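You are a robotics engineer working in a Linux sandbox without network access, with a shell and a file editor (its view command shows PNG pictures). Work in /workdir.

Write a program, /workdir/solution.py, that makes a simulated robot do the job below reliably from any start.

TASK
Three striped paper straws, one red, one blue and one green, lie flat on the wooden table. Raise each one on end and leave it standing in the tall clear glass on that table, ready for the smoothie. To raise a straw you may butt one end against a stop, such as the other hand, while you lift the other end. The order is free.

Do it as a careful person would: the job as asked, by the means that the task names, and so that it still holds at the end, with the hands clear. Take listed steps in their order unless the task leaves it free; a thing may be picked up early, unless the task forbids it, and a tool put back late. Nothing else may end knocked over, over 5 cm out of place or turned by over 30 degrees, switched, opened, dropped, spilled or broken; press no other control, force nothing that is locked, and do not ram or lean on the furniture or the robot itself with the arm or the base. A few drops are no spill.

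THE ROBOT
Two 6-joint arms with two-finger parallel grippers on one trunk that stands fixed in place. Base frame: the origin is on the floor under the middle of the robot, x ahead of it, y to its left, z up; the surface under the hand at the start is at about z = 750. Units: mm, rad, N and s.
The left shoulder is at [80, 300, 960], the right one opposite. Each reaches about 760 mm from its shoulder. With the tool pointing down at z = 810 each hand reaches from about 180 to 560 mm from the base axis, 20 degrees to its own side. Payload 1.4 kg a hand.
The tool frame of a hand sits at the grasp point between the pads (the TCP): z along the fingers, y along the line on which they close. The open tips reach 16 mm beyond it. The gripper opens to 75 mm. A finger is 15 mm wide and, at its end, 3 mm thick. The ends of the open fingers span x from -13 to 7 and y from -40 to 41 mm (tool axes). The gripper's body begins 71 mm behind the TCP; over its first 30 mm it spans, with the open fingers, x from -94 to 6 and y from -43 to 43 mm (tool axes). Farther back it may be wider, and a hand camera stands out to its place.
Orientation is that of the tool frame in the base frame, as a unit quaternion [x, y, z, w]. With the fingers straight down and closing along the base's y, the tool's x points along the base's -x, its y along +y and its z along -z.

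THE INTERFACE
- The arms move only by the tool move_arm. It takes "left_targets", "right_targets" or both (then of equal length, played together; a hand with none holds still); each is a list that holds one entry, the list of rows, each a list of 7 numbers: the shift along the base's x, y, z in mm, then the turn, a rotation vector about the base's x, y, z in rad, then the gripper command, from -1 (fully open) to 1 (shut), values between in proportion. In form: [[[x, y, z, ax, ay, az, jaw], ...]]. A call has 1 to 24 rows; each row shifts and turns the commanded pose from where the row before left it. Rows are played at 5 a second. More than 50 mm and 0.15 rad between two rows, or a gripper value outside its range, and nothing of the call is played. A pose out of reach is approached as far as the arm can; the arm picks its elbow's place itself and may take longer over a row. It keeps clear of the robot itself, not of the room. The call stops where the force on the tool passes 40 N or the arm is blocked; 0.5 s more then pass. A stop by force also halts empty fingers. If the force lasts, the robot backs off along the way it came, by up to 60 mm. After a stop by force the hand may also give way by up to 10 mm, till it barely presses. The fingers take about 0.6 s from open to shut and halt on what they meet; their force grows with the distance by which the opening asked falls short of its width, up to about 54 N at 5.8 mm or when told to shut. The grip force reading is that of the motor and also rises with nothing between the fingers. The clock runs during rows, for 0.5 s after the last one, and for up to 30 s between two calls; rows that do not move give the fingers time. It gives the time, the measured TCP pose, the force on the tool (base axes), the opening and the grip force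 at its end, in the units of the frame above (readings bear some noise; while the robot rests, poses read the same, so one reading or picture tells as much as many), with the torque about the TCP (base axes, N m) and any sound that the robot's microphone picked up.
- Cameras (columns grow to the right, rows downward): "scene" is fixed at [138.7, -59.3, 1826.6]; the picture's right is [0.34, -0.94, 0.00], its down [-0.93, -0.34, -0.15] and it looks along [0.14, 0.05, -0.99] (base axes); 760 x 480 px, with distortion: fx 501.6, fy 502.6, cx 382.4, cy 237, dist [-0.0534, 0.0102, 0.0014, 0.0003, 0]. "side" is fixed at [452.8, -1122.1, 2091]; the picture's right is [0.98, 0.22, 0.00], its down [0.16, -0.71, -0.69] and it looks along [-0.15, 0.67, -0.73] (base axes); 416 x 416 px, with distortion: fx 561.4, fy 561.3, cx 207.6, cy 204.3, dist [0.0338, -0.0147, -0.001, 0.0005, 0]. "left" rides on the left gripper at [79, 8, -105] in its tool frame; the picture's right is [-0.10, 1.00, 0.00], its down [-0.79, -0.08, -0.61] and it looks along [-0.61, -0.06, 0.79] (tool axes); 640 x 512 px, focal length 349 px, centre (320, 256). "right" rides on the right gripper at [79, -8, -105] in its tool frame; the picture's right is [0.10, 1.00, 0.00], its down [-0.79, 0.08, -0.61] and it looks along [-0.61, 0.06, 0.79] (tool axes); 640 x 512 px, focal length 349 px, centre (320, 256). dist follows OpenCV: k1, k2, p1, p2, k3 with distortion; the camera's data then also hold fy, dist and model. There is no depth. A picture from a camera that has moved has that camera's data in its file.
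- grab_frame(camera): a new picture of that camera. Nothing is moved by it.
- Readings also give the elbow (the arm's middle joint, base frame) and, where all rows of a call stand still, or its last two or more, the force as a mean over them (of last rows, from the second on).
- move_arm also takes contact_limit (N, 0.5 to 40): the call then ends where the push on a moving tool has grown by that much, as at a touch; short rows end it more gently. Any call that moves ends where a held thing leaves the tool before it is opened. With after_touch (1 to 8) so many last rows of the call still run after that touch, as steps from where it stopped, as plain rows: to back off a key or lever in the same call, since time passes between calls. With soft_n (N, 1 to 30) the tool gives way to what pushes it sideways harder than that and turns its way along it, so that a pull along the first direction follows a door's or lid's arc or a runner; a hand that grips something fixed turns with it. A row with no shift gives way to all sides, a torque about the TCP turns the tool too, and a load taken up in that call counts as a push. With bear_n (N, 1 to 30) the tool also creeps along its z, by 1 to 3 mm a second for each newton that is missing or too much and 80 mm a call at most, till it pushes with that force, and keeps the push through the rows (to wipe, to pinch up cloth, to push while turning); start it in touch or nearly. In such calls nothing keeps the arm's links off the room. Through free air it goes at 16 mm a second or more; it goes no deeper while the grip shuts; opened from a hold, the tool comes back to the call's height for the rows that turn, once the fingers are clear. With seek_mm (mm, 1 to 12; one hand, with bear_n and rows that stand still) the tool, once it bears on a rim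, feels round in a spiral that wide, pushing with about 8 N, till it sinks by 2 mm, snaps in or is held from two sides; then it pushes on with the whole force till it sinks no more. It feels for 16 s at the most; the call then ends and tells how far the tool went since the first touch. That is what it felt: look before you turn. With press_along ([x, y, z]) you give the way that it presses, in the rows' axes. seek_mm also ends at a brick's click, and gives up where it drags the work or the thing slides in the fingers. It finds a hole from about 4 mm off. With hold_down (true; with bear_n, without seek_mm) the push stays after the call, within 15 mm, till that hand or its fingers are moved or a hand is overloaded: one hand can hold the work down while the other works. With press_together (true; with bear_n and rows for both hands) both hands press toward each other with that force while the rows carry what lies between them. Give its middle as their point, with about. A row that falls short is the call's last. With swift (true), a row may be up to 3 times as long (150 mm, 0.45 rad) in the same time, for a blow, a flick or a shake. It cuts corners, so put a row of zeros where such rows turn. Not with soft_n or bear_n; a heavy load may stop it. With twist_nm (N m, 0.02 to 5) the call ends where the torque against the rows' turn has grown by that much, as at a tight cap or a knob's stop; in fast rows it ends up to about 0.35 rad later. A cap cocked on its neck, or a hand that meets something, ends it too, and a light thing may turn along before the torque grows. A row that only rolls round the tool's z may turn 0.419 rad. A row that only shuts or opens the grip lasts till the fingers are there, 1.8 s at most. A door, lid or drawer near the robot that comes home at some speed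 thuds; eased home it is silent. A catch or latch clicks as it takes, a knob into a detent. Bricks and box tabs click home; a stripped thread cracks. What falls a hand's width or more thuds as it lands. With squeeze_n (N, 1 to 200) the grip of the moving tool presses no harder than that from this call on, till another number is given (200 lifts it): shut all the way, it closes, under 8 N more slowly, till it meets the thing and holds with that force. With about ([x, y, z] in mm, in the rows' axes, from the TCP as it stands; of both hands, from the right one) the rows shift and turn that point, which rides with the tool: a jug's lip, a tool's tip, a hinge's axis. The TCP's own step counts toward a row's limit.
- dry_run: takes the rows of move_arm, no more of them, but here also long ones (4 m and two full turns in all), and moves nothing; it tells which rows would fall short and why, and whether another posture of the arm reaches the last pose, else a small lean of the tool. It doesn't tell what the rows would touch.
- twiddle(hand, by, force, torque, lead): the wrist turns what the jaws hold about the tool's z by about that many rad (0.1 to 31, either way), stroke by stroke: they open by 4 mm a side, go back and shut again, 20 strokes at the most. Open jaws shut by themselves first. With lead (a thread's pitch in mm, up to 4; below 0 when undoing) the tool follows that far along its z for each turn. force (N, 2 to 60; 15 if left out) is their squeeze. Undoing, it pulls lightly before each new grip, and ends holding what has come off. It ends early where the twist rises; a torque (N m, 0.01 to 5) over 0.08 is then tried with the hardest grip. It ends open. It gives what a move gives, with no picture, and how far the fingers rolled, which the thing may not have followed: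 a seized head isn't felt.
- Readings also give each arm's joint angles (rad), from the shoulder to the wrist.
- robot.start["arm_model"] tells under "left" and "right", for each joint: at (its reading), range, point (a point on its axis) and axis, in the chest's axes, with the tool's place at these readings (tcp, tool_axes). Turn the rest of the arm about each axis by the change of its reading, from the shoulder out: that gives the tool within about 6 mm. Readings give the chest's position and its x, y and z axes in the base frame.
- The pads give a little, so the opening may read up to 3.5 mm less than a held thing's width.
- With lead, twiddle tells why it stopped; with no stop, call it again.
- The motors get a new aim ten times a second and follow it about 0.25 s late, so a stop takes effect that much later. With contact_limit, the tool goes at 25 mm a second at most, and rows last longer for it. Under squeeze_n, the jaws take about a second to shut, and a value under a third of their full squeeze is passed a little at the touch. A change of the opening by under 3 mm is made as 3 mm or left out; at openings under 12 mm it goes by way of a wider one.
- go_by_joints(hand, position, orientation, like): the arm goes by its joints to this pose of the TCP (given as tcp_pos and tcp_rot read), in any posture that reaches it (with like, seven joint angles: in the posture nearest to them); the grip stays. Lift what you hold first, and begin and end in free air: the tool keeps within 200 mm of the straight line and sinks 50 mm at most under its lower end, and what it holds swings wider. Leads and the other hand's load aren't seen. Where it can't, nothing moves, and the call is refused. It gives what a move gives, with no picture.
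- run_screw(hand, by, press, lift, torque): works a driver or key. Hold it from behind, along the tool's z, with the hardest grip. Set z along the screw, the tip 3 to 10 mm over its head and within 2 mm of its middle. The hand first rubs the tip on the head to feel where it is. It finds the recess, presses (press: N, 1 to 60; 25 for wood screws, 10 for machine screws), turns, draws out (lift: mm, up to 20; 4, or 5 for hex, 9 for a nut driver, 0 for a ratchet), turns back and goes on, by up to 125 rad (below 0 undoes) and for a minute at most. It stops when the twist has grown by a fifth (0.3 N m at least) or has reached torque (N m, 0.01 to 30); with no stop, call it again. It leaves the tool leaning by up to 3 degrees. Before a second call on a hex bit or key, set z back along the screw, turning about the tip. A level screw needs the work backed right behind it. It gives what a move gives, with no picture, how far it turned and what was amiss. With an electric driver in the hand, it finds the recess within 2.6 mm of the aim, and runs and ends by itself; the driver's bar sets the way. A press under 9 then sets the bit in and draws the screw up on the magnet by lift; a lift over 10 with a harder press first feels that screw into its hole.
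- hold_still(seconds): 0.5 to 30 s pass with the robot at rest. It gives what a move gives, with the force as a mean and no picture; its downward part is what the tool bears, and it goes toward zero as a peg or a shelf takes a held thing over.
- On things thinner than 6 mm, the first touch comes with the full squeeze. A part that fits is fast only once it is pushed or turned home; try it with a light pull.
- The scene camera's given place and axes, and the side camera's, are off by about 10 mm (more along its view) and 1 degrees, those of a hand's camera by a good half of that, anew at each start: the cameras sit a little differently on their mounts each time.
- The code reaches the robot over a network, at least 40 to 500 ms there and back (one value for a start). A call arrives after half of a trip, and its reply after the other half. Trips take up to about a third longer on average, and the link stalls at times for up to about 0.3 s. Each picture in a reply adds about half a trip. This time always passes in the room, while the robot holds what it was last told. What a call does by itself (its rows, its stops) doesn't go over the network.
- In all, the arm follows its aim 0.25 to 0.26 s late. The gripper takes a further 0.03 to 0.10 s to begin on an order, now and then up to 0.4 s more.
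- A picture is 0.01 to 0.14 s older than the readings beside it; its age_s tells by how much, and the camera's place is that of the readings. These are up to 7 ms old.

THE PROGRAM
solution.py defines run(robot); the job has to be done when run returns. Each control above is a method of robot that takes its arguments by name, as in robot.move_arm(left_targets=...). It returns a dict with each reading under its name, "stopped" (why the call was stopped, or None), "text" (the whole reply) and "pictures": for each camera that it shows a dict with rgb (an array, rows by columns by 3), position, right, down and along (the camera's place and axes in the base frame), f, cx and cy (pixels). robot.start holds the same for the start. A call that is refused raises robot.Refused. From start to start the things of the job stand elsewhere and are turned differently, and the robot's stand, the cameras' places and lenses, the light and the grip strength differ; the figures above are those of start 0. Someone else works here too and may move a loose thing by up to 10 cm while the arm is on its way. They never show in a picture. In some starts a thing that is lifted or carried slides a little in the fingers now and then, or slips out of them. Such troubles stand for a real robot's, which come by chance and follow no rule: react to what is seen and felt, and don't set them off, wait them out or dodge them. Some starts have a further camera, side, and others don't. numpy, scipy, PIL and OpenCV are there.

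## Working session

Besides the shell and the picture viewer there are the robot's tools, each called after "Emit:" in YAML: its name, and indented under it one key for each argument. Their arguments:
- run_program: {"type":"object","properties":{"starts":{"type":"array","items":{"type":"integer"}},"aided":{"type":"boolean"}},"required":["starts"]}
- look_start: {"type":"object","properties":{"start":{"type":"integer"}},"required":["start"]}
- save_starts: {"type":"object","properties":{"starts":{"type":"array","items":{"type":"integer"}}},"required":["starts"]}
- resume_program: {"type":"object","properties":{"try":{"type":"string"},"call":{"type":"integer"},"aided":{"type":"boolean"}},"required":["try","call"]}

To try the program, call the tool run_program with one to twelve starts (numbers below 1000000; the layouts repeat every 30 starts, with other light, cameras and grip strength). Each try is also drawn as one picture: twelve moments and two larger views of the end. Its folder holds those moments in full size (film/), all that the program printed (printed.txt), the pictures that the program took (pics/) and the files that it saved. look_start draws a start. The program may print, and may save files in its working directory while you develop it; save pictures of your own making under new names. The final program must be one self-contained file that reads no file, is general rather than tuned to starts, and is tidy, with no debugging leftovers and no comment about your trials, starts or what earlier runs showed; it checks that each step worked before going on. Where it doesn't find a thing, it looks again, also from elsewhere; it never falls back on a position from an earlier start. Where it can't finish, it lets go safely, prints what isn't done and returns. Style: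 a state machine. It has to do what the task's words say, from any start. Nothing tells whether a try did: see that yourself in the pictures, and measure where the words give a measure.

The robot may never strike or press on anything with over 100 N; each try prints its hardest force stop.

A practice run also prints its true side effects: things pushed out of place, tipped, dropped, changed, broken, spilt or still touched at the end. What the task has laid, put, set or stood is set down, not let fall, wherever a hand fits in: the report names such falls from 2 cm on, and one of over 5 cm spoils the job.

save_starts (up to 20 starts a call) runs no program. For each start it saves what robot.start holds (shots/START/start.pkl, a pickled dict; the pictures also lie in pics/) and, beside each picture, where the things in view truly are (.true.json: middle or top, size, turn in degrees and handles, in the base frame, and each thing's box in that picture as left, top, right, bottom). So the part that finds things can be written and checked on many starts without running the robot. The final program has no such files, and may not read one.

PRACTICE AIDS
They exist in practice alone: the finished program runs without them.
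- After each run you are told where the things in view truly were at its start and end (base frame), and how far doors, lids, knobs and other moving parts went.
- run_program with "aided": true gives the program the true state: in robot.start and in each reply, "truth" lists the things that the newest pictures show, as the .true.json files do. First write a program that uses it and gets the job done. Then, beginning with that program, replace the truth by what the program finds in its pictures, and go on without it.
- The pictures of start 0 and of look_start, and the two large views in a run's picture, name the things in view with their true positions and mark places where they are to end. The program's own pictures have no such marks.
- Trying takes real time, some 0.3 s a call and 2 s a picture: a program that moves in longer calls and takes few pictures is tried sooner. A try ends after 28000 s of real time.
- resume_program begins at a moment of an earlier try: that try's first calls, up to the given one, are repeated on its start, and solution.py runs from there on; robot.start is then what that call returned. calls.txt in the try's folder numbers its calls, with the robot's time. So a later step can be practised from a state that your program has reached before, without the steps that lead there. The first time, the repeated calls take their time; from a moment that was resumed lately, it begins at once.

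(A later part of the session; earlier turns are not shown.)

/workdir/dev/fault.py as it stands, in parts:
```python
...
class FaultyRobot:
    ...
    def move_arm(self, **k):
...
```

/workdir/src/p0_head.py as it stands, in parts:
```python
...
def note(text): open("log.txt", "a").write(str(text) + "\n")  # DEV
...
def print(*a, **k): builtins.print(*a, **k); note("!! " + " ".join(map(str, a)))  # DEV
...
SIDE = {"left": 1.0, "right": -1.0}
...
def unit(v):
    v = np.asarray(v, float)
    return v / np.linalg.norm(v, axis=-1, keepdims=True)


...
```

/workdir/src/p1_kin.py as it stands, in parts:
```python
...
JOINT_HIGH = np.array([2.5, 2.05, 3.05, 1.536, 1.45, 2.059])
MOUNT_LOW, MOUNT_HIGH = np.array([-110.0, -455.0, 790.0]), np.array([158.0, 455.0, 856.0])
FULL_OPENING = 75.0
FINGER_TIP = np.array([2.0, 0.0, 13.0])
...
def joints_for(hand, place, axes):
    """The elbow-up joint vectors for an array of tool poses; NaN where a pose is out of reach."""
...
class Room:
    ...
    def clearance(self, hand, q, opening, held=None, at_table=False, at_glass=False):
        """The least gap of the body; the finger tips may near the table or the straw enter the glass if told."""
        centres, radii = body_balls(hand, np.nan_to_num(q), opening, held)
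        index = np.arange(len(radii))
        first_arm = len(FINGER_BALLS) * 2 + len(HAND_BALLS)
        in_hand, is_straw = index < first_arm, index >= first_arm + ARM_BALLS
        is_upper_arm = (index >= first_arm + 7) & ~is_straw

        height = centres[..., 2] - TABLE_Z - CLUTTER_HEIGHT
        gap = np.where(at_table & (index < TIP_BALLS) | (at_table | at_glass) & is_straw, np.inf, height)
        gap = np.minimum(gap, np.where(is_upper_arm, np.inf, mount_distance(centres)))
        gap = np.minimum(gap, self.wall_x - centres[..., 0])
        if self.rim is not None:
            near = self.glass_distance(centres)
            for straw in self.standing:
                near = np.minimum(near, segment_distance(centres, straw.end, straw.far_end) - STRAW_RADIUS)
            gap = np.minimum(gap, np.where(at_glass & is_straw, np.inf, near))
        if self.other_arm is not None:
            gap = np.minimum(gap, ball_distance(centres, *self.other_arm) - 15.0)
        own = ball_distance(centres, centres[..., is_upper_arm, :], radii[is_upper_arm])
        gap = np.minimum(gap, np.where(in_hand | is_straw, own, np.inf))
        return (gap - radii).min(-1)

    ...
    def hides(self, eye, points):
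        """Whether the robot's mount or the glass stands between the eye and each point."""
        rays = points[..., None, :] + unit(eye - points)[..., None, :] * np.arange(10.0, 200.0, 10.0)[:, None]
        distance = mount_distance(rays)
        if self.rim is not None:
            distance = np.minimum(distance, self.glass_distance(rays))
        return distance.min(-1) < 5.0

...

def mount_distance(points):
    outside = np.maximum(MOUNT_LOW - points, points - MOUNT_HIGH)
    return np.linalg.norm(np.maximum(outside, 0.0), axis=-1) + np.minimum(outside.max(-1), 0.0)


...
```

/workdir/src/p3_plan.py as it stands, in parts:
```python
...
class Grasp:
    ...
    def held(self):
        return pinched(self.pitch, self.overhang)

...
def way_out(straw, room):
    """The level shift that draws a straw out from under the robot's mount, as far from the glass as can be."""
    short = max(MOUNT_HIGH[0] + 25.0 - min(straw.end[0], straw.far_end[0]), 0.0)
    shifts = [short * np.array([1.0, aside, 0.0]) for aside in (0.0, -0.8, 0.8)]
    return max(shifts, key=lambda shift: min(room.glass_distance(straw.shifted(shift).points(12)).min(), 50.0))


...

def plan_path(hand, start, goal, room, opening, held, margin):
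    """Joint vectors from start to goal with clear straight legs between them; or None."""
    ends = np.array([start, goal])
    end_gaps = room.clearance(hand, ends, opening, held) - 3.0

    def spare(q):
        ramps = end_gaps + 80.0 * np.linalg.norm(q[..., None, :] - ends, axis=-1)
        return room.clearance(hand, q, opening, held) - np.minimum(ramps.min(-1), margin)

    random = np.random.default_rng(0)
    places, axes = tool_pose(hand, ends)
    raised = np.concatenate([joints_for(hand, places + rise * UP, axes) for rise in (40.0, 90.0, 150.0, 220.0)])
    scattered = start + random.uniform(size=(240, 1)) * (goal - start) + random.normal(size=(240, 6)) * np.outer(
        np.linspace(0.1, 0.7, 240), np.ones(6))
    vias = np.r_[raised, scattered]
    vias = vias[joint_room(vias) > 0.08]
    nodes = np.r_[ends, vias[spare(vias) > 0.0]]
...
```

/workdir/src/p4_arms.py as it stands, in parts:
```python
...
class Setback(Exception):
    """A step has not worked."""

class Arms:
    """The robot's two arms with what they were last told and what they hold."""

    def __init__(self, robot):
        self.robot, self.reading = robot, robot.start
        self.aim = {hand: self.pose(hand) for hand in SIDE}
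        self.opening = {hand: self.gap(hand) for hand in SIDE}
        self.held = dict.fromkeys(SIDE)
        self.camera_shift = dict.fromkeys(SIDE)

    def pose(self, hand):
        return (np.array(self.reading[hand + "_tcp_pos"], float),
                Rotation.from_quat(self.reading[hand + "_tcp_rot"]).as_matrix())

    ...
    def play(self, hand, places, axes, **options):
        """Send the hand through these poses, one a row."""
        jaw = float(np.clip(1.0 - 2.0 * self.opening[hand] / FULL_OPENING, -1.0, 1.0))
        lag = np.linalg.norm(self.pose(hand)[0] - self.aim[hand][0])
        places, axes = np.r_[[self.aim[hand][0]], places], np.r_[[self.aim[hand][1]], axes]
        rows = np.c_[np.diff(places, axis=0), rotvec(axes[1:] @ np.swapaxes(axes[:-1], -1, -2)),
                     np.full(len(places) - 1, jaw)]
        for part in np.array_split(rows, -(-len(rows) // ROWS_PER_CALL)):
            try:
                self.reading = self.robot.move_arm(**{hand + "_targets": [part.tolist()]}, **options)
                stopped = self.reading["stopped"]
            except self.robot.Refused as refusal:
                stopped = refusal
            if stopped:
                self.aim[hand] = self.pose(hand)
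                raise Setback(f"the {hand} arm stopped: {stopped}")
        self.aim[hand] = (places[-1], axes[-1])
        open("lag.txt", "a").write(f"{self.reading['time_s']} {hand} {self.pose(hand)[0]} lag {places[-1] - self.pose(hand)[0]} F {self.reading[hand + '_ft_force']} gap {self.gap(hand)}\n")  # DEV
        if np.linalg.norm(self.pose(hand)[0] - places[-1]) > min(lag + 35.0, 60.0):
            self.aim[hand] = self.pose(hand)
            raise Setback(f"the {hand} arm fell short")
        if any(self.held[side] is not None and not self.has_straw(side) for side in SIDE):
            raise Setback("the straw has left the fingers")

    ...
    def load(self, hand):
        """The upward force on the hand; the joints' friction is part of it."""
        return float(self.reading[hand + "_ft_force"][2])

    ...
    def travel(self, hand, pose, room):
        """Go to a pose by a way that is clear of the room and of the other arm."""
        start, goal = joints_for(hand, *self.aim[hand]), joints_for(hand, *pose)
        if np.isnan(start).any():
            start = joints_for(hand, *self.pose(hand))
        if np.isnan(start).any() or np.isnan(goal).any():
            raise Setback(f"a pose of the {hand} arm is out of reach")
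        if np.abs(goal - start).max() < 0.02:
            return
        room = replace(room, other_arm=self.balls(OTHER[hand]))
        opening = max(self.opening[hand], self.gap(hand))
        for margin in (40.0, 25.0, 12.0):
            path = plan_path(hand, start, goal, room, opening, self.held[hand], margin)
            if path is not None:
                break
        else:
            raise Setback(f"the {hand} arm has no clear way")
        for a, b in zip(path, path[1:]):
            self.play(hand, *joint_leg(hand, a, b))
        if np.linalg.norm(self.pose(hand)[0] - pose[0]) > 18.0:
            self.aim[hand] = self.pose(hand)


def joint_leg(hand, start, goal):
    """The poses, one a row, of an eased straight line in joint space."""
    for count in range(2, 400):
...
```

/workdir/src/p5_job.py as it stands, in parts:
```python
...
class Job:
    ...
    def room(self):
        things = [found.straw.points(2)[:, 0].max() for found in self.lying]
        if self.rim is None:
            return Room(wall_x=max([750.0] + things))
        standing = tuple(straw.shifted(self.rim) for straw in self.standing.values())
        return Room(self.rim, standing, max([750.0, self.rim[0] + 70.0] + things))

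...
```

View /workdir/v/a.png

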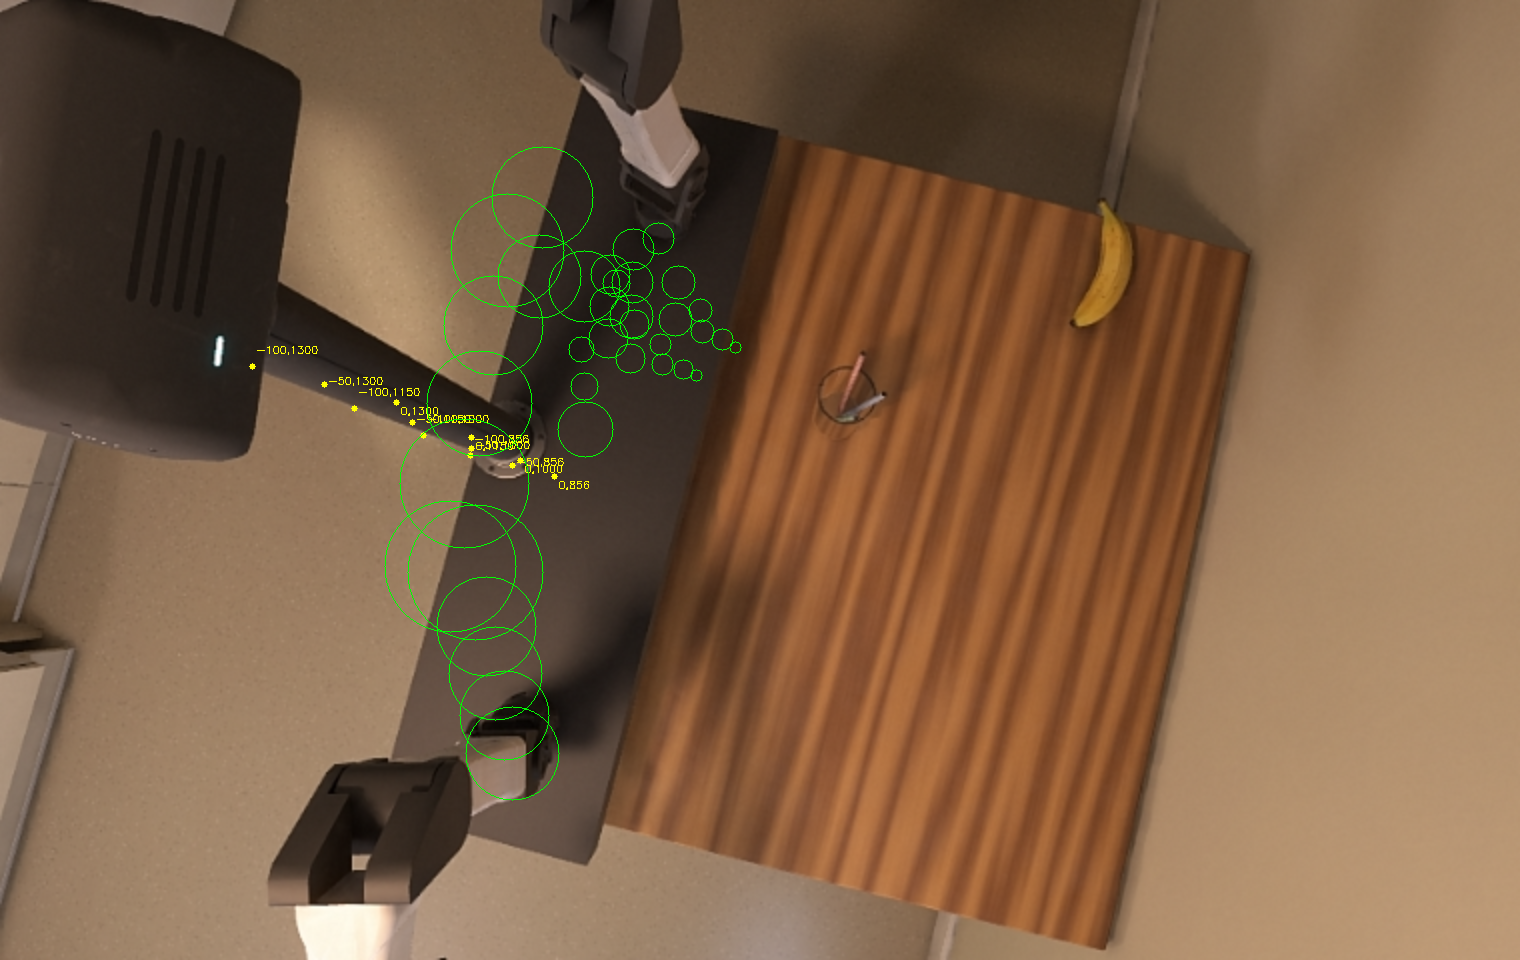

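View /workdir/v/b.png

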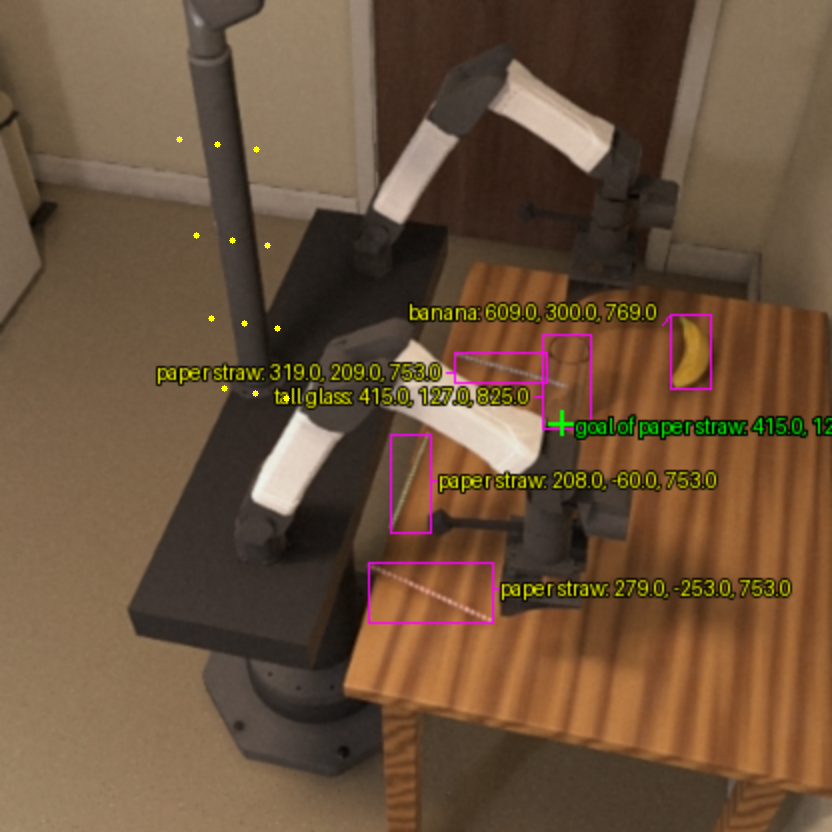

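```bash
cd /workdir && python3 - <<'EOF'
import re
p='src/p1_kin.py'; s=open(p).read()
s=s.replace('''MOUNT_LOW, MOUNT_HIGH = np.array([-110.0, -455.0, 790.0]), np.array([158.0, 455.0, 856.0])
''','''MOUNT = np.array([[-110.0, -455.0, 790.0], [158.0, 455.0, 856.0]])
POST = np.array([[-100.0, -42.0, 856.0], [-12.0, 42.0, 1450.0]])
HEAD = np.array([[-200.0, -170.0, 1450.0], [40.0, 170.0, 1750.0]])
''')
s=s.replace('''        gap = np.minimum(gap, np.where(is_upper_arm, np.inf, mount_distance(centres)))
''','''        gap = np.minimum(gap, np.where(is_upper_arm, np.inf, box_distance(centres, MOUNT)))
        gap = np.minimum(gap, np.minimum(box_distance(centres, POST), box_distance(centres, HEAD)))
''')
s=s.replace("distance = mount_distance(rays)","distance = box_distance(rays, MOUNT)")
s=s.replace('''def mount_distance(points):
    outside = np.maximum(MOUNT_LOW - points, points - MOUNT_HIGH)
''','''def box_distance(points, corners):
    outside = np.maximum(corners[0] - points, points - corners[1])
''')
open(p,'w').write(s)
p='src/p3_plan.py'; s=open(p).read()
s=s.replace("MOUNT_HIGH[0]","MOUNT[1, 0]")
s=s.replace('''def plan_path(hand, start, goal, room, opening, held, margin):
    """Joint vectors from start to goal with clear straight legs between them; or None."""
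    ends = np.array([start, goal])
    end_gaps = room.clearance(hand, ends, opening, held) - 3.0

    def spare(q):
        ramps = end_gaps + 80.0 * np.linalg.norm(q[..., None, :] - ends, axis=-1)
        return room.clearance(hand, q, opening, held) - np.minimum(ramps.min(-1), margin)
''','''def plan_path(hand, start, goal, room, opening, held, margin, barred):
    """Joint vectors from start to goal with clear straight legs between them, away from the barred ones; or None."""
    ends = np.array([start, goal])

    def gap(q):
        gaps = [100.0 * np.linalg.norm(q - bar, axis=-1) for bar in barred]
        return np.min([room.clearance(hand, q, opening, held)] + gaps, axis=0)

    end_gaps = gap(ends) - 3.0

    def spare(q):
        ramps = end_gaps + 80.0 * np.linalg.norm(q[..., None, :] - ends, axis=-1)
        return gap(q) - np.minimum(ramps.min(-1), margin)
''')
open(p,'w').write(s)
p='src/p4_arms.py'; s=open(p).read()
s=s.replace('''class Arms:
''','''class Blocked(Setback):
    """An arm has not got to where it was sent."""


class Arms:
''')
s=s.replace('''raise Setback(f"the {hand} arm stopped: {stopped}")''','''raise Blocked(f"the {hand} arm stopped: {stopped}")''')
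s=s.replace('''raise Setback(f"the {hand} arm fell short")''','''raise Blocked(f"the {hand} arm fell short")''')
s=s.replace('''        self.camera_shift = dict.fromkeys(SIDE)
''','''        self.camera_shift = dict.fromkeys(SIDE)
        self.barred = {hand: [] for hand in SIDE}
''')
s=s.replace("opening, self.held[hand], margin)","opening, self.held[hand], margin, self.barred[hand])")
s=s.replace('''            self.play(hand, *joint_leg(hand, a, b))
''','''            try:
                self.play(hand, *joint_leg(hand, a, b))
            except Blocked:
                here = np.array(self.reading[hand + "_joint angles"][...], float)
                self.barred[hand].append(here + 0.15 * unit(b - here))
                raise
''')
open(p,'w').write(s)
EOF
grep -n "mount_distance\|MOUNT_" src/*.py dev/*.py t*.py; python3 - <<'EOF'
import pickle
d=pickle.load(open('/workdir/shots/0/start.pkl','rb'))
print([k for k in d]); print(d['left_joint angles'] if 'left_joint angles' in d else None)
EOF
```

```text
['stopped', 'text', 'time_s', 'left_tcp_pos', 'left_tcp_rot', 'left_ft_force', 'left_torque', 'left_opening', 'left_finger_force', 'left_joint angles', 'left_elbow', 'right_tcp_pos', 'right_tcp_rot', 'right_ft_force', 'right_torque', 'right_opening', 'right_finger_force', 'right_joint angles', 'right_elbow', 'chest position', 'chest axes', 'pictures', 'arm_model']
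[-0.005, 0.464, 0.0, 1.628, 1.044, 1.564, -0.005]
```

```bash
cd /workdir && python3 - <<'EOF'
p='src/p4_arms.py'; s=open(p).read()
s=s.replace('''                here = np.array(self.reading[hand + "_joint angles"][...], float)
''','''                here = np.nan_to_num(joints_for(hand, *self.pose(hand)))
''')
open(p,'w').write(s)
EOF
cat > solution.py <<'EOF'
def run(robot):
    print(robot.start["text"])
    for rows in ([[0,0,0,0,0,0,-1]]*2, [[10,0,0,0,0,0,-1]]*2, [[0,0,10,0,0,0,-1]]*2, [[-20,0,0,0,0,0,-1]]*4, [[10,0,0,0,0,0,-1]]*2):
        r = robot.move_arm(right_targets=[rows])
        print(rows[0], len(rows), r["right_tcp_pos"], r["right_tcp_rot"], r["stopped"]); print(r["text"][:600])
EOF
```

```text
(no output)
```

Emit:
resume_program:
  try: "019_start72"
  call: 172

```text
start 72: the program ran to its end; ended at 256 s after 5 calls; force stops 0; side effects: none; picture: runs/020_start72/film.png
truly, at the start (base frame, mm): paper straw middle [408.0, -2.0, 753.0], turned -8.0 degrees; tall glass middle [314.0, 136.0, 825.0], turned -165.0 degrees; paper straw middle [404.0, 355.0, 753.0], turned 61.0 degrees; paper straw middle [235.0, 234.0, 753.0], turned -3.0 degrees; banana middle [600.0, 404.0, 769.0], turned 90.0 degrees
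truly, at the end (base frame, mm): paper straw middle [316.0, 156.0, 862.0], turned 88.0 degrees; tall glass middle [314.0, 136.0, 825.0], turned -165.0 degrees; paper straw middle [334.0, 134.0, 862.0], turned 0.0 degrees; paper straw middle [321.0, 117.0, 862.0], turned -71.0 degrees
05]
left_opening: 16.1
left_finger_force: 0.1
left_joint angles: [-1.246, -0.105, 0.0, 1.705, 1.194, 1.58, 0.007]
left_elbow: [58.1, 293.0, 1222.8]
right_tcp_pos: [165.1, 133.9, 1052.9]
right_tcp_rot: [0.704, -0.507, 0.29, -0.403]
right_ft_force: [-2.2, 6.1, 2.5]
right_torque: [0.0, -0.06, -0.01]
right_opening: 75.0
right_finger_force: 0.1
right_joint angles: [1.676, 0.538, 0.0, 1.196, 1.052, 2.573, -0.415]
right_elbow: [43.9, -146.0, 1187.
[0, 0, 10, 0, 0, 0, -1] 2 [166.3, 132.3, 1074.1] [0.703, -0.508, 0.288, -0.406] None
time_s: 253.7
left_tcp_pos: [147.9, 565.4, 1034.4]
left_tcp_rot: [-0.578, 0.797, 0.104, 0.138]
left_ft_force: [0.1, -1.0, -1.2]
left_torque: [0.06, 0.01, 0.02]
left_opening: 16.1
left_finger_force: 0.1
left_joint angles: [-1.246, -0.105, 0.0, 1.705, 1.194, 1.58, 0.007]
left_elbow: [58.1, 293.0, 1222.8]
right_tcp_pos: [166.3, 132.3, 1074.1]
right_tcp_rot: [0.703, -0.508, 0.288, -0.406]
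right_ft_force: [-2.1, 2.6, 0.2]
right_torque: [0.06, -0.08, -0.04]
right_opening: 75.0
right_finger_force: 0.2
right_joint angles: [1.672, 0.536, 0.0, 1.115, 1.126, 2.571, -0.419]
right_elbow: [43.9, -146.0, 118
[-20, 0, 0, 0, 0, 0, -1] 4 [154.4, 128.3, 1078.6] [0.7, -0.515, 0.286, -0.403] None
time_s: 254.7
left_tcp_pos: [147.9, 565.4, 1034.4]
left_tcp_rot: [-0.578, 0.797, 0.104, 0.138]
left_ft_force: [0.8, -0.9, -0.4]
left_torque: [0.04, -0.02, 0.04]
left_opening: 16.1
left_finger_force: 0.1
left_joint angles: [-1.246, -0.105, 0.0, 1.705, 1.194, 1.58, 0.007]
left_elbow: [58.1, 293.0, 1222.8]
right_tcp_pos: [154.4, 128.3, 1078.6]
right_tcp_rot: [0.7, -0.515, 0.286, -0.403]
right_ft_force: [4.7, -6.0, -2.9]
right_torque: [0.03, 0.03, 0.05]
right_opening: 75.0
right_finger_force: 0.1
right_joint angles: [1.698, 0.555, 0.0, 1.056, 1.22, 2.574, -0.347]
right_elbow: [40.1, -141.8, 1184.0
[10, 0, 0, 0, 0, 0, -1] 2 [163.1, 134.1, 1069.8] [0.707, -0.505, 0.292, -0.4] None
time_s: 255.6
left_tcp_pos: [147.9, 565.4, 1034.4]
left_tcp_rot: [-0.578, 0.797, 0.104, 0.138]
left_ft_force: [0.2, 0.3, -1.3]
left_torque: [0.06, 0.0, 0.0]
left_opening: 16.1
left_finger_force: 0.1
left_joint angles: [-1.246, -0.105, 0.0, 1.705, 1.194, 1.58, 0.007]
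left_elbow: [58.1, 293.0, 1222.8]
right_tcp_pos: [163.1, 134.1, 1069.8]
right_tcp_rot: [0.707, -0.505, 0.292, -0.4]
right_ft_force: [-2.6, 5.8, 2.2]
right_torque: [-0.01, -0.04, -0.04]
right_opening: 75.0
right_finger_force: 0.1
right_joint angles: [1.679, 0.557, 0.0, 1.094, 1.148, 2.569, -0.41]
right_elbow: [43.1, -141.1, 1184.1]
```

```bash
cd /workdir && head -45 runs/020_start72/printed.txt | cut -c1-400; cat build.sh
```

```text
time_s: 250.7
left_tcp_pos: [147.9, 565.3, 1034.3]
left_tcp_rot: [-0.578, 0.797, 0.104, 0.138]
left_ft_force: [0.4, -1.4, -1.7]
left_torque: [0.06, -0.01, 0.02]
left_opening: 16.1
left_finger_force: 0.0
left_joint angles: [-1.246, -0.105, 0.0, 1.705, 1.194, 1.581, 0.007]
left_elbow: [58.1, 293.0, 1222.8]
right_tcp_pos: [155.5, 130.9, 1044.5]
right_tcp_rot: [0.706, -0.506, 0.303, -0.391]
right_ft_force: [2.8, -0.3, -2.1]
right_torque: [-0.06, -0.06, 0.0]
right_opening: 75.0
right_finger_force: 0.0
right_joint angles: [1.698, 0.576, 0.0, 1.162, 1.134, 2.583, -0.349]
right_elbow: [39.1, -137.0, 1180.9]
right hand out of reach, approached as far as the arm can: row 3 (row 3: the arm would meet the robot's body; short by 20.0 mm and 0.07 rad)
right joints allow a turn about the tool's z of: [2.443, 0.0]
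the right forearm leant on something, up to 8 N
chest position: [-0.1, -0.0, 960.0]
chest axes: [[1.0, 0.0, 0.0], [0.0, 1.0, 0.0], [0.0, 0.0, 1.0]]
[0, 0, 0, 0, 0, 0, -1] 2 [155.4, 130.9, 1044.6] [0.706, -0.506, 0.303, -0.391] None
time_s: 251.7
left_tcp_pos: [147.9, 565.3, 1034.4]
left_tcp_rot: [-0.578, 0.797, 0.104, 0.138]
left_ft_force: [-0.1, -1.5, -2.0]
left_mean force: [-0.03, -1.42, -1.39]
left_torque: [0.06, 0.03, 0.03]
left_opening: 16.1
left_finger_force: 0.0
left_joint angles: [-1.246, -0.105, 0.0, 1.705, 1.194, 1.58, 0.007]
left_elbow: [58.1, 293.0, 1222.8]
right_tcp_pos: [155.4, 130.9, 1044.6]
right_tcp_rot: [0.706, -0.506, 0.303, -0.391]
right_ft_force: [2.6, 0.0, -3.3]
right_mean force: [2.39, 0.11, -2.75]
right_torque: [0.0, -0.04, 0.0]
right_opening: 75.0
right_finger_force: 0.0
right_joint angles: [1.69
[10, 0, 0, 0, 0, 0, -1] 2 [165.1, 133.9, 1052.9] [0.704, -0.507, 0.29, -0.403] None
time_s: 252.6
left_tcp_pos: [147.9, 565.4, 1034.4]
left_tcp_rot: [-0.578, 0.797, 0.104, 0.138]
#!/bin/bash
# usage: build.sh [final]
cd /workdir
if [ "$1" = final ]; then cat src/p*.py | grep -v '# DEV$' > solution.py; else cat src/p*.py > solution.py; fi
python3 -m py_compile solution.py && wc -l solution.py
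```

```bash
cd /workdir && python3 - <<'EOF'
p='src/p4_arms.py'; s=open(p).read()
s=s.replace('''                stopped = self.reading["stopped"]
''','''                stopped = self.reading["stopped"]
                [note("   TEXT " + l) for l in self.reading["text"].splitlines() if not l.startswith(("time_s", "left_", "right_", "chest"))]  # DEV
''')
open(p,'w').write(s)
EOF
./build.sh
```

```text
1716 solution.py
```

Emit:
run_program:
  starts: [72,84,85,86,87,88,89,90,91,92,93,94]

```text
start 72: the program ran to its end; ended at 241 s after 171 calls; force stops 0; side effects: none; picture: runs/021_start72/film.png
truly, at the start (base frame, mm): paper straw middle [408.0, -2.0, 753.0], turned -8.0 degrees; tall glass middle [314.0, 136.0, 825.0], turned -165.0 degrees; paper straw middle [404.0, 355.0, 753.0], turned 61.0 degrees; paper straw middle [235.0, 234.0, 753.0], turned -3.0 degrees; banana middle [600.0, 404.0, 769.0], turned 90.0 degrees
truly, at the end (base frame, mm): paper straw middle [322.0, 154.0, 862.0], turned 70.0 degrees; tall glass middle [314.0, 136.0, 825.0], turned -165.0 degrees; paper straw middle [313.0, 116.0, 862.0], turned -102.0 degrees; paper straw middle [321.0, 115.0, 862.0], turned -75.0 degrees
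All straws stand in the glass.

start 84: the program ran to its end; ended at 223 s after 157 calls; force stops 0; side effects: none; picture: runs/021_start84/film.png
truly, at the start (base frame, mm): paper straw middle [272.0, -148.0, 753.0], turned -126.0 degrees; tall glass middle [478.0, 35.0, 825.0], turned -110.0 degrees; paper straw middle [327.0, 156.0, 753.0], turned -101.0 degrees; paper straw middle [242.0, 51.0, 753.0], turned -64.0 degrees; banana middle [600.0, 383.0, 769.0], turned 90.0 degrees
truly, at the end (base frame, mm): paper straw middle [478.0, 56.0, 862.0], turned -79.0 degrees; tall glass middle [478.0, 35.0, 825.0], turned -110.0 degrees; paper straw middle [483.0, 15.0, 862.0], turned -83.0 degrees; paper straw middle [494.0, 47.0, 862.0], turned 46.0 degrees
All straws stand in the glass.

start 85: the program ran to its end; ended at 338 s after 234 calls; force stops 0; side effects: none; picture: runs/021_start85/film.png
truly, at the start (base frame, mm): paper straw middle [495.0, -228.0, 753.0], turned -108.0 degrees; tall glass middle [505.0, -59.0, 825.0], turned -124.0 degrees; paper straw middle [533.0, 226.0, 753.0], turned 12.0 degrees; paper straw middle [471.0, 59.0, 753.0], turned -178.0 degrees; banana middle [717.0, 300.0, 769.0], turned 90.0 degrees
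truly, at the end (base frame, mm): paper straw middle [515.0, -41.0, 862.0], turned 67.0 degrees; tall glass middle [505.0, -59.0, 825.0], turned -124.0 degrees; paper straw middle [514.0, -78.0, 862.0], turned -77.0 degrees; paper straw middle [506.0, -38.0, 862.0], turned 93.0 degrees
All straws stand in the glass.

start 86: the program ran to its end; ended at 243 s after 161 calls; force stops 0; side effects: none; picture: runs/021_start86/film.png
truly, at the start (base frame, mm): paper straw middle [388.0, -157.0, 753.0], turned 54.0 degrees; tall glass middle [581.0, 40.0, 825.0], turned -142.0 degrees; paper straw middle [309.0, 296.0, 753.0], turned -13.0 degrees; paper straw middle [239.0, 55.0, 753.0], turned -118.0 degrees; banana middle [650.0, 283.0, 769.0], turned 90.0 degrees
truly, at the end (base frame, mm): paper straw middle [583.0, 61.0, 862.0], turned 86.0 degrees; tall glass middle [581.0, 40.0, 825.0], turned -142.0 degrees; paper straw middle [595.0, 51.0, 861.0], turned 43.0 degrees; paper straw middle [590.0, 21.0, 862.0], turned 106.0 degrees
All straws stand in the glass.

start 87: the program ran to its end; ended at 244 s after 164 calls; force stops 0; side effects: none; picture: runs/021_start87/film.png
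truly, at the start (base frame, mm): paper straw middle [273.0, -140.0, 753.0], turned -148.0 degrees; tall glass middle [462.0, 6.0, 825.0], turned -68.0 degrees; paper straw middle [313.0, 157.0, 753.0], turned 70.0 degrees; paper straw middle [209.0, 91.0, 753.0], turned -93.0 degrees; banana middle [604.0, 300.0, 769.0], turned 90.0 degrees
truly, at the end (base frame, mm): paper straw middle [480.0, 17.0, 862.0], turned -130.0 degrees; tall glass middle [462.0, 6.0, 825.0], turned -68.0 degrees; paper straw middle [469.0, -13.0, 862.0], turned 108.0 degrees; paper straw middle [474.0, 20.0, 862.0], turned 56.0 degrees
All straws stand in the glass.

start 88: the program ran to its end; ended at 307 s after 202 calls; force stops 0; side effects: none; picture: runs/021_start88/film.png
truly, at the start (base frame, mm): paper straw middle [340.0, -247.0, 753.0], turned -84.0 degrees; tall glass middle [434.0, -79.0, 825.0], turned 80.0 degrees; paper straw middle [409.0, 162.0, 753.0], turned 179.0 degrees; paper straw middle [252.0, -83.0, 753.0], turned 178.0 degrees; banana middle [600.0, 163.0, 769.0], turned 90.0 degrees
truly, at the end (base frame, mm): paper straw middle [441.0, -60.0, 862.0], turned 71.0 degrees; tall glass middle [434.0, -79.0, 825.0], turned 80.0 degrees; paper straw middle [440.0, -99.0, 862.0], turned 102.0 degrees; paper straw middle [453.0, -88.0, 862.0], turned 159.0 degrees
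All straws stand in the glass.

start 89: the program ran to its end; ended at 267 s after 185 calls; force stops 0; side effects: none; picture: runs/021_start89/film.png
truly, at the start (base frame, mm): paper straw middle [449.0, -193.0, 753.0], turned 57.0 degrees; tall glass middle [470.0, -33.0, 825.0], turned 94.0 degrees; paper straw middle [406.0, 193.0, 753.0], turned 92.0 degrees; paper straw middle [306.0, 20.0, 753.0], turned 124.0 degrees; banana middle [632.0, 250.0, 769.0], turned 90.0 degrees
truly, at the end (base frame, mm): paper straw middle [471.0, -13.0, 862.0], turned 83.0 degrees; tall glass middle [470.0, -33.0, 825.0], turned 94.0 degrees; paper straw middle [481.0, -50.0, 862.0], turned -63.0 degrees; paper straw middle [485.0, -20.0, 862.0], turned -139.0 degrees
All straws stand in the glass.

start 90: the program ran to its end; ended at 352 s after 204 calls; force stops 0; side effects: none; picture: runs/021_start90/film.png
truly, at the start (base frame, mm): paper straw middle [279.0, -253.0, 753.0], turned -16.0 degrees; tall glass middle [415.0, 127.0, 825.0], turned -74.0 degrees; paper straw middle [319.0, 209.0, 753.0], turned 171.0 degrees; paper straw middle [208.0, -60.0, 753.0], turned 86.0 degrees; banana middle [609.0, 300.0, 769.0], turned 90.0 degrees
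truly, at the end (base frame, mm): paper straw middle [426.0, 145.0, 862.0], turned 67.0 degrees; tall glass middle [415.0, 127.0, 825.0], turned -74.0 degrees; paper straw middle [415.0, 148.0, 862.0], turned -88.0 degrees; paper straw middle [428.0, 112.0, 862.0], turned -62.0 degrees
All straws stand in the glass.

start 91: the program ran to its end; ended at 253 s after 158 calls; force stops 0; side effects: none; picture: runs/021_start91/film.png
truly, at the start (base frame, mm): paper straw middle [448.0, -188.0, 753.0], turned 79.0 degrees; tall glass middle [490.0, -32.0, 825.0], turned -1.0 degrees; paper straw middle [385.0, 236.0, 753.0], turned -149.0 degrees; paper straw middle [332.0, -56.0, 753.0], turned -142.0 degrees; banana middle [717.0, 300.0, 769.0], turned 90.0 degrees
truly, at the end (base frame, mm): paper straw middle [499.0, -14.0, 862.0], turned -114.0 degrees; tall glass middle [490.0, -32.0, 825.0], turned -1.0 degrees; paper straw middle [499.0, -50.0, 862.0], turned 107.0 degrees; paper straw middle [489.0, -53.0, 862.0], turned -95.0 degrees
All straws stand in the glass.

start 92: the program ran to its end; ended at 356 s after 209 calls; force stops 0; side effects: none; picture: runs/021_start92/film.png
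truly, at the start (base frame, mm): paper straw middle [552.0, -214.0, 753.0], turned -44.0 degrees; tall glass middle [650.0, 108.0, 825.0], turned 178.0 degrees; paper straw middle [504.0, 92.0, 753.0], turned -54.0 degrees; paper straw middle [471.0, -70.0, 753.0], turned -173.0 degrees; banana middle [812.0, 300.0, 769.0], turned 90.0 degrees
truly, at the end (base frame, mm): paper straw middle [661.0, 126.0, 862.0], turned -119.0 degrees; tall glass middle [650.0, 108.0, 825.0], turned 178.0 degrees; paper straw middle [653.0, 128.0, 862.0], turned 71.0 degrees; paper straw middle [663.0, 96.0, 861.0], turned 140.0 degrees
All straws stand in the glass.

start 93: the program ran to its end; ended at 313 s after 198 calls; force stops 0; side effects: none; picture: runs/021_start93/film.png
truly, at the start (base frame, mm): paper straw middle [535.0, -103.0, 753.0], turned 126.0 degrees; tall glass middle [636.0, 55.0, 825.0], turned -153.0 degrees; paper straw middle [585.0, 172.0, 753.0], turned 12.0 degrees; paper straw middle [336.0, 97.0, 753.0], turned 28.0 degrees; banana middle [784.0, 300.0, 769.0], turned 90.0 degrees
truly, at the end (base frame, mm): paper straw middle [642.0, 74.0, 862.0], turned 70.0 degrees; tall glass middle [636.0, 55.0, 825.0], turned -153.0 degrees; paper straw middle [633.0, 35.0, 862.0], turned 87.0 degrees; paper straw middle [641.0, 35.0, 862.0], turned -84.0 degrees
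All straws stand in the glass.

start 94: the program ran to its end; ended at 242 s after 166 calls; force stops 0; side effects: none; picture: runs/021_start94/film.png
truly, at the start (base frame, mm): paper straw middle [298.0, -138.0, 753.0], turned 10.0 degrees; tall glass middle [403.0, 203.0, 825.0], turned -90.0 degrees; paper straw middle [272.0, 273.0, 753.0], turned -176.0 degrees; paper straw middle [210.0, 133.0, 753.0], turned 131.0 degrees; banana middle [600.0, 410.0, 769.0], turned 90.0 degrees
truly, at the end (base frame, mm): paper straw middle [411.0, 222.0, 862.0], turned 48.0 degrees; tall glass middle [403.0, 203.0, 825.0], turned -90.0 degrees; paper straw middle [402.0, 182.0, 862.0], turned 84.0 degrees; paper straw middle [416.0, 189.0, 862.0], turned 123.0 degrees
All straws stand in the glass.
```

```bash
cd /workdir && grep -h "TEXT" runs/021_*/log.txt | sed -E 's/[-0-9.]+/#/g' | sort | uniq -c | sort -rn | head -30; grep -n "TEXT" runs/021_*/log.txt | grep -v "joints allow" | head -60 | cut -c1-220
```

```text
    875    TEXT left joints allow a turn about the tool's z of: [#, #]
    713    TEXT right joints allow a turn about the tool's z of: [#, #]
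      5    TEXT left hand out of reach, approached as far as the arm can: row # (row #: the arm would meet the robot's body; short by # mm and # rad)
runs/021_start87/log.txt:194:   TEXT left hand out of reach, approached as far as the arm can: row 4 (row 4: the arm would meet the robot's body; short by 7.0 mm and 0.0 rad)
runs/021_start87/log.txt:204:   TEXT left hand out of reach, approached as far as the arm can: row 1 (row 1: the arm would meet the robot's body; short by 3.0 mm and 0.0 rad)
runs/021_start87/log.txt:207:   TEXT left hand out of reach, approached as far as the arm can: row 1 (row 1: the arm would meet the robot's body; short by 3.0 mm and 0.0 rad)
runs/021_start87/log.txt:210:   TEXT left hand out of reach, approached as far as the arm can: row 1 (row 1: the arm would meet the robot's body; short by 3.0 mm and 0.0 rad)
runs/021_start87/log.txt:213:   TEXT left hand out of reach, approached as far as the arm can: row 1 (row 1: the arm would meet the robot's body; short by 3.0 mm and 0.0 rad)
```

```bash
cd /workdir && sed -n 170,240p runs/021_start87/log.txt | grep -v "joints allow" | cut -c1-220; grep -n "^1[2-6][0-9]\.\|^1[7-9][0-9]\.\|^2" runs/021_start87/lag.txt | sed -n 1,80p
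```

```text
[148] CHECK
      rim fits [([-2.5, -0.6], 0.81), ([-2.5, -0.6], 0.81), ([-2.5, -0.6], 0.81), ([0.2, -0.4], 0.6)]
   standing? red n22 top [32.4 24.2 57.7] cross [24.6 17.2  0. ] foot [   6.3    0.9 -136. ] seen [  52.4 -130.7]
   standing? blue n17 top [  5.3 -33.6  33.6] cross [  3.9 -28.6   0. ] foot [  -1.9   -8.4 -136. ] seen [  28.2 -120.6]
   in the glass: ['blue', 'red']
[157] SURVEY
   ring [459.   7. 900.] 0.088 True
   lying [202.4  -8.1 753. ] [209.9 188.7 753. ] n22 c0.73
[164] CHOOSE
   plan left at [203.1  11.8 753. ] way [ 0.  1. -0.] pitch 0 tilt 15 over 20.0 relay False cost 5.1
[164] APPROACH
   seen green n15 m0.18 moved [-12.8 -13.9   2.1] slide 7.0/21.0 slope -3.9 yaw 2.1 z 755.1
   ring [459.   7. 900.] 0.087 True
   seen green n10 m0.20 moved [-4.7  5.2 -2.2] slide 7.0/1.6 slope -4.2 yaw 0.1 z 752.9
   ring [447.  -8. 900.] 0.099 True
   TEXT left hand out of reach, approached as far as the arm can: row 4 (row 4: the arm would meet the robot's body; short by 7.0 mm and 0.0 rad)
   seen green n11 m0.13 moved [0.8 2.9 0.1] slide 7.0/4.1 slope -4.0 yaw 0.2 z 753.0
[181] GRASP
   hover F 2.3
   again [ 1.2 -0.8  4.2] F 4.8
   TEXT left hand out of reach, approached as far as the arm can: row 1 (row 1: the arm would meet the robot's body; short by 3.0 mm and 0.0 rad)
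   again [ 1.2 -0.8  4.2] F 5.1
   TEXT left hand out of reach, approached as far as the arm can: row 1 (row 1: the arm would meet the robot's body; short by 3.0 mm and 0.0 rad)
   again [ 1.2 -0.8  4.2] F 4.8
   TEXT left hand out of reach, approached as far as the arm can: row 1 (row 1: the arm would meet the robot's body; short by 3.0 mm and 0.0 rad)
   again [ 1.2 -0.8  4.2] F 3.9
   TEXT left hand out of reach, approached as far as the arm can: row 1 (row 1: the arm would meet the robot's body; short by 3.0 mm and 0.0 rad)
   overdrive 19.2
   touch miss [ 1.2 -0.8  4.2] F [0.9, 0.1, 4.7]
   closed 4.8 F 12.2 load 2.7 z 1.9
   held n10 pinch [ 1.9  0.  14.6] way [1. 4.] first 21.8 gap 4.8
[191] CARRY
   ring [457.5  -0.5 900. ] 0.103 True
   descent [-10.  54.   0.] cost 1.7/1.8 watch [-146.9 -161.3  194. ] x [-0.9  0.4  0.2]
   held n7 pinch [ 1.9 -0.4 14.5] way [0.8 3.6] first -14.2 gap 4.8
      rim fits [([-2.7, -0.5], 0.77), ([-2.7, -0.5], 0.78), ([-2.7, -0.4], 0.76)]
   aim off [-1.3  1.5 -0.2]
[206] ALIGN
      rim fits [([-2.6, -0.5], 0.8), ([-2.6, -0.5], 0.8), ([-2.6, -0.5], 0.8)]
   standing? red n21 top [33.4 25.3 56.8] cross [25.5 18.2  0. ] foot [   6.5    1.4 -136. ] seen [  51.4 -131.5]
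   standing? blue n17 top [  6.7 -33.5  41.1] cross [  4.9 -27.6   0. ] foot [  -1.1   -8.1 -136. ] seen [  35.6 -122.1]
   upright n17 m0.10 rise -14.2 seen rim [459.4   6.8 905.3]
      tip [-10.6  21.3  63.7] lean [ 2.  -5.9] rim [451.   -1.  914.2] d[-6.5 -0.5 14.2] over 19.0 way [5.5 1.7]
   descent [-10.  54.   0.] cost 1.6
3:20.7 left [307.5 122.7 909.3] lag [-1.5  0.4 -3.3] F [-1.0, 2.6, 0.4] gap 75.0
4:22.9 left [282.5  58.  835.1] lag [-3.1  1.2 -4.6] F [0.6, 0.7, 1.6] gap 26.4
5:25.1 left [270.7  62.5 786.6] lag [-2.4  1.4 -3.7] F [0.6, 0.2, 2.0] gap 26.4
6:26.3 left [269.4  65.8 771.4] lag [-1.   1.6 -3. ] F [-2.4, 2.3, 2.5] gap 26.4
7:27.5 left [270.5  65.1 764.4] lag [-0.7  2.6 -7.3] F [-1.2, 1.3, 4.8] gap 26.4
8:28.3 left [270.6  65.  764.1] lag [ -0.7   3.1 -10. ] F [-1.3, 1.2, 5.9] gap 26.4
9:29.1 left [270.7  65.1 763.7] lag [ -0.7   3.5 -12.6] F [-2.8, 1.8, 8.4] gap 26.4
10:29.9 left [270.5  65.4 764.6] lag [-0.5  3.2 -7.3] F [-1.9, 0.0, 4.1] gap 26.4
47:121.0 left [ 530.9  118.6 1098.7] lag [-2.8 -0.3  6.7] F [1.1, -0.2, -3.1] gap 4.8
48:123.0 left [ 431.     6.9 1134.7] lag [-3.3 -0.5  4.1] F [1.3, 0.8, -0.2] gap 4.8
49:129.7 right [ 412.9 -115.4 1030. ] lag [-0.8  2.5 -1.3] F [-5.7, 1.0, -1.6] gap 75.0
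50:131.8 left [ 431.9    3.8 1121.2] lag [ 1.5 -0.7 -6.2] F [-1.5, 0.7, 4.0] gap 4.8
51:132.5 left [ 435.6    2.8 1109.8] lag [ 1.2  0.  -3.2] F [-1.8, 0.8, 1.6] gap 4.8
52:134.4 left [ 440.4    7.2 1063. ] lag [ 0.5  0.3 -5.6] F [0.3, -0.3, 3.5] gap 4.8
53:135.2 left [ 440.1    7.6 1062. ] lag [ 0.3  0.1 -6.5] F [-0.9, -0.5, 2.6] gap 4.8
54:137.0 left [ 444.1    8.8 1014.6] lag [ 0.1  1.  -5.3] F [-0.6, -0.6, 4.1] gap 4.8
55:138.6 left [447.3  11.2 979.9] lag [-0.1  1.4 -5.4] F [0.3, -1.5, 4.4] gap 4.8
56:139.4 left [447.5  11.6 975.2] lag [-0.3  1.  -4.7] F [0.5, -1.3, 3.0] gap 4.8
57:140.2 left [447.9  11.4 971.5] lag [-0.7  1.2 -5. ] F [-0.5, -1.6, 2.7] gap 4.8
58:141.0 left [447.7  11.6 967. ] lag [-0.5  1.  -4.5] F [-1.6, 1.4, 3.2] gap 4.8
59:141.8 left [448.   11.2 962.7] lag [-0.8  1.4 -4.2] F [-0.1, -1.2, 1.8] gap 4.8
60:142.6 left [448.4  11.8 959. ] lag [-1.2  0.8 -4.5] F [-2.9, 1.1, 2.4] gap 4.8
61:143.4 left [448.4  11.  959. ] lag [-1.2  1.6 -8.5] F [0.4, -1.4, 3.1] gap 4.8
62:144.2 left [449.9  11.3 958.6] lag [ -2.7   1.3 -12.1] F [-1.1, 0.3, 3.4] gap 4.8
63:145.1 left [450.   11.2 959.5] lag [-2.8  1.4 -7. ] F [1.1, -1.2, -1.0] gap 4.8
64:146.3 left [448.9  11.8 954. ] lag [-1.7  0.8 -1.5] F [0.8, -2.1, -1.0] gap 15.8
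65:148.1 left [415.7  18.  976.4] lag [-3.   0.7  1.1] F [5.1, -3.2, -4.3] gap 15.8
66:149.2 left [421.5  57.8 965. ] lag [-1.3  3.6  0.4] F [2.6, -2.5, -1.7] gap 15.8
67:157.0 left [ 150.   564.8 1030.8] lag [-1.9  0.3  3.6] F [1.4, 0.1, -0.6] gap 15.8
68:163.9 right [ 150.  -564.4 1030.2] lag [-1.9 -0.7  4.2] F [1.6, -0.4, -0.6] gap 75.0
69:174.8 left [246.1  33.9 903.9] lag [-2.5 -0.6 -3.1] F [-3.3, 3.8, 0.4] gap 75.0
70:177.1 left [213.5  -4.7 831.4] lag [-3.7  0.6 -3.9] F [-1.4, 5.7, 2.1] gap 53.9
71:179.1 left [198.6   0.  795.1] lag [ -7.1   1.8 -10.3] F [1.1, 0.0, 1.4] gap 27.1
72:179.9 left [196.5   0.8 790.3] lag [ -7.6   2.  -10.7] F [0.8, 0.5, 1.2] gap 27.1
73:180.7 left [195.3   1.1 788.1] lag [-7.4  2.  -9.8] F [2.2, -3.9, -0.6] gap 27.1
74:181.9 left [191.3   3.4 776.4] lag [ -6.6   2.8 -12. ] F [-0.3, 1.2, 2.3] gap 27.1
75:183.1 left [191.    3.4 769.7] lag [ -7.7   3.6 -19.2] F [1.2, 0.5, 4.8] gap 27.1
76:183.9 left [191.    3.4 769.7] lag [ -8.3   3.9 -22.2] F [0.6, -0.5, 5.1] gap 27.1
77:184.7 left [191.    3.4 769.7] lag [ -8.9   4.3 -25.2] F [1.0, -0.1, 4.8] gap 27.1
78:185.5 left [191.    3.4 769.7] lag [ -9.5   4.7 -28.2] F [0.7, 0.4, 3.9] gap 27.1
79:186.3 left [191.    3.4 769.7] lag [-10.1   5.1 -31.2] F [0.9, 0.1, 4.7] gap 27.1
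80:189.2 left [191.9   2.7 767.4] lag [-11.    5.8 -28.9] F [-1.3, 1.1, 2.7] gap 4.8
81:191.2 left [188.4  10.  835.1] lag [ -7.5  -1.5 -16.6] F [-0.6, 1.5, -1.6] gap 4.8
82:195.4 left [ 318.9  -46.3 1012.4] lag [ -6.3   1.  -14. ] F [1.4, -0.8, -0.7] gap 4.8
83:198.8 left [ 432.9    3.1 1194.9] lag [ -6.4   6.5 -15. ] F [-2.4, 1.4, -2.8] gap 4.8
84:199.8 left [ 432.3    4.1 1158.7] lag [ -5.8   5.5 -18.8] F [4.7, -5.0, 2.7] gap 4.8
85:206.4 right [ 413.4 -112.3 1031.5] lag [-1.3  2.4 -2.8] F [0.2, -1.2, 1.6] gap 75.0
86:208.8 left [ 438.5    8.7 1120.5] lag [ 0.9 -3.4 -9.3] F [-0.3, -0.7, 4.2] gap 4.8
87:209.8 left [ 440.     6.6 1110.4] lag [ 0.4 -3.7 -7.1] F [-2.5, 1.9, -0.3] gap 4.8
88:212.0 left [ 441.1    6.6 1062. ] lag [-0.2 -2.4 -9.3] F [0.8, -1.6, 1.6] gap 4.8
89:212.8 left [ 440.6    7.3 1060. ] lag [-0.2 -2.1 -9.1] F [-0.5, -0.8, 3.1] gap 4.8
90:214.6 left [ 443.4   11.2 1014.7] lag [ 0.  -2.2 -9. ] F [-1.0, 0.1, 1.9] gap 4.8
91:216.2 left [446.   14.1 977.5] lag [-0.1 -2.3 -7.7] F [-0.4, -1.1, 1.7] gap 4.8
92:217.0 left [446.2  14.  974.1] lag [-0.3 -2.2 -8.3] F [-0.2, 0.1, 2.2] gap 4.8
93:217.9 left [446.6  13.4 968.6] lag [-0.7 -1.6 -6.8] F [-0.3, 0.8, 2.2] gap 4.8
94:218.7 left [446.4  13.7 965.7] lag [-0.5 -1.9 -7.9] F [-0.9, 1.7, 2.1] gap 4.8
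95:219.5 left [446.9  13.3 961.7] lag [-1.  -1.5 -7.9] F [-0.3, -0.5, 2.2] gap 4.8
96:220.3 left [446.2  13.8 957.8] lag [-0.3 -2.  -8. ] F [0.5, -1.0, 2.3] gap 4.8
97:221.1 left [446.5  13.3 954.4] lag [-0.6 -1.5 -8.6] F [0.6, -2.4, 1.4] gap 4.8
98:222.0 left [446.8  13.2 953.8] lag [ -0.9  -1.4 -12. ] F [-2.6, 3.5, 4.2] gap 4.8
99:222.8 left [448.1  13.1 953.5] lag [ -2.2  -1.3 -15.7] F [-0.1, 1.6, 4.5] gap 4.8
100:223.6 left [448.2  13.2 954.3] lag [ -2.3  -1.4 -10.5] F [1.2, -0.6, -2.7] gap 4.8
101:224.8 left [447.1  14.5 949. ] lag [-1.2 -2.7 -5.2] F [-0.2, -0.7, -1.5] gap 15.8
102:226.6 left [415.1  20.  971.6] lag [-3.6 -2.1 -2.8] F [3.5, -2.6, -1.8] gap 15.8
103:228.8 left [ 381.2   -6.1 1105.6] lag [-2.5 -2.1  3.3] F [0.0, 0.7, -3.1] gap 15.8
104:237.4 left [ 149.5  567.4 1034.1] lag [-1.4 -2.3  0.3] F [1.2, -3.9, -5.4] gap 15.8
105:244.3 right [ 150.6 -565.1 1030.3] lag [-2.5  0.   4.1] F [1.3, -1.5, -0.6] gap 75.0
```

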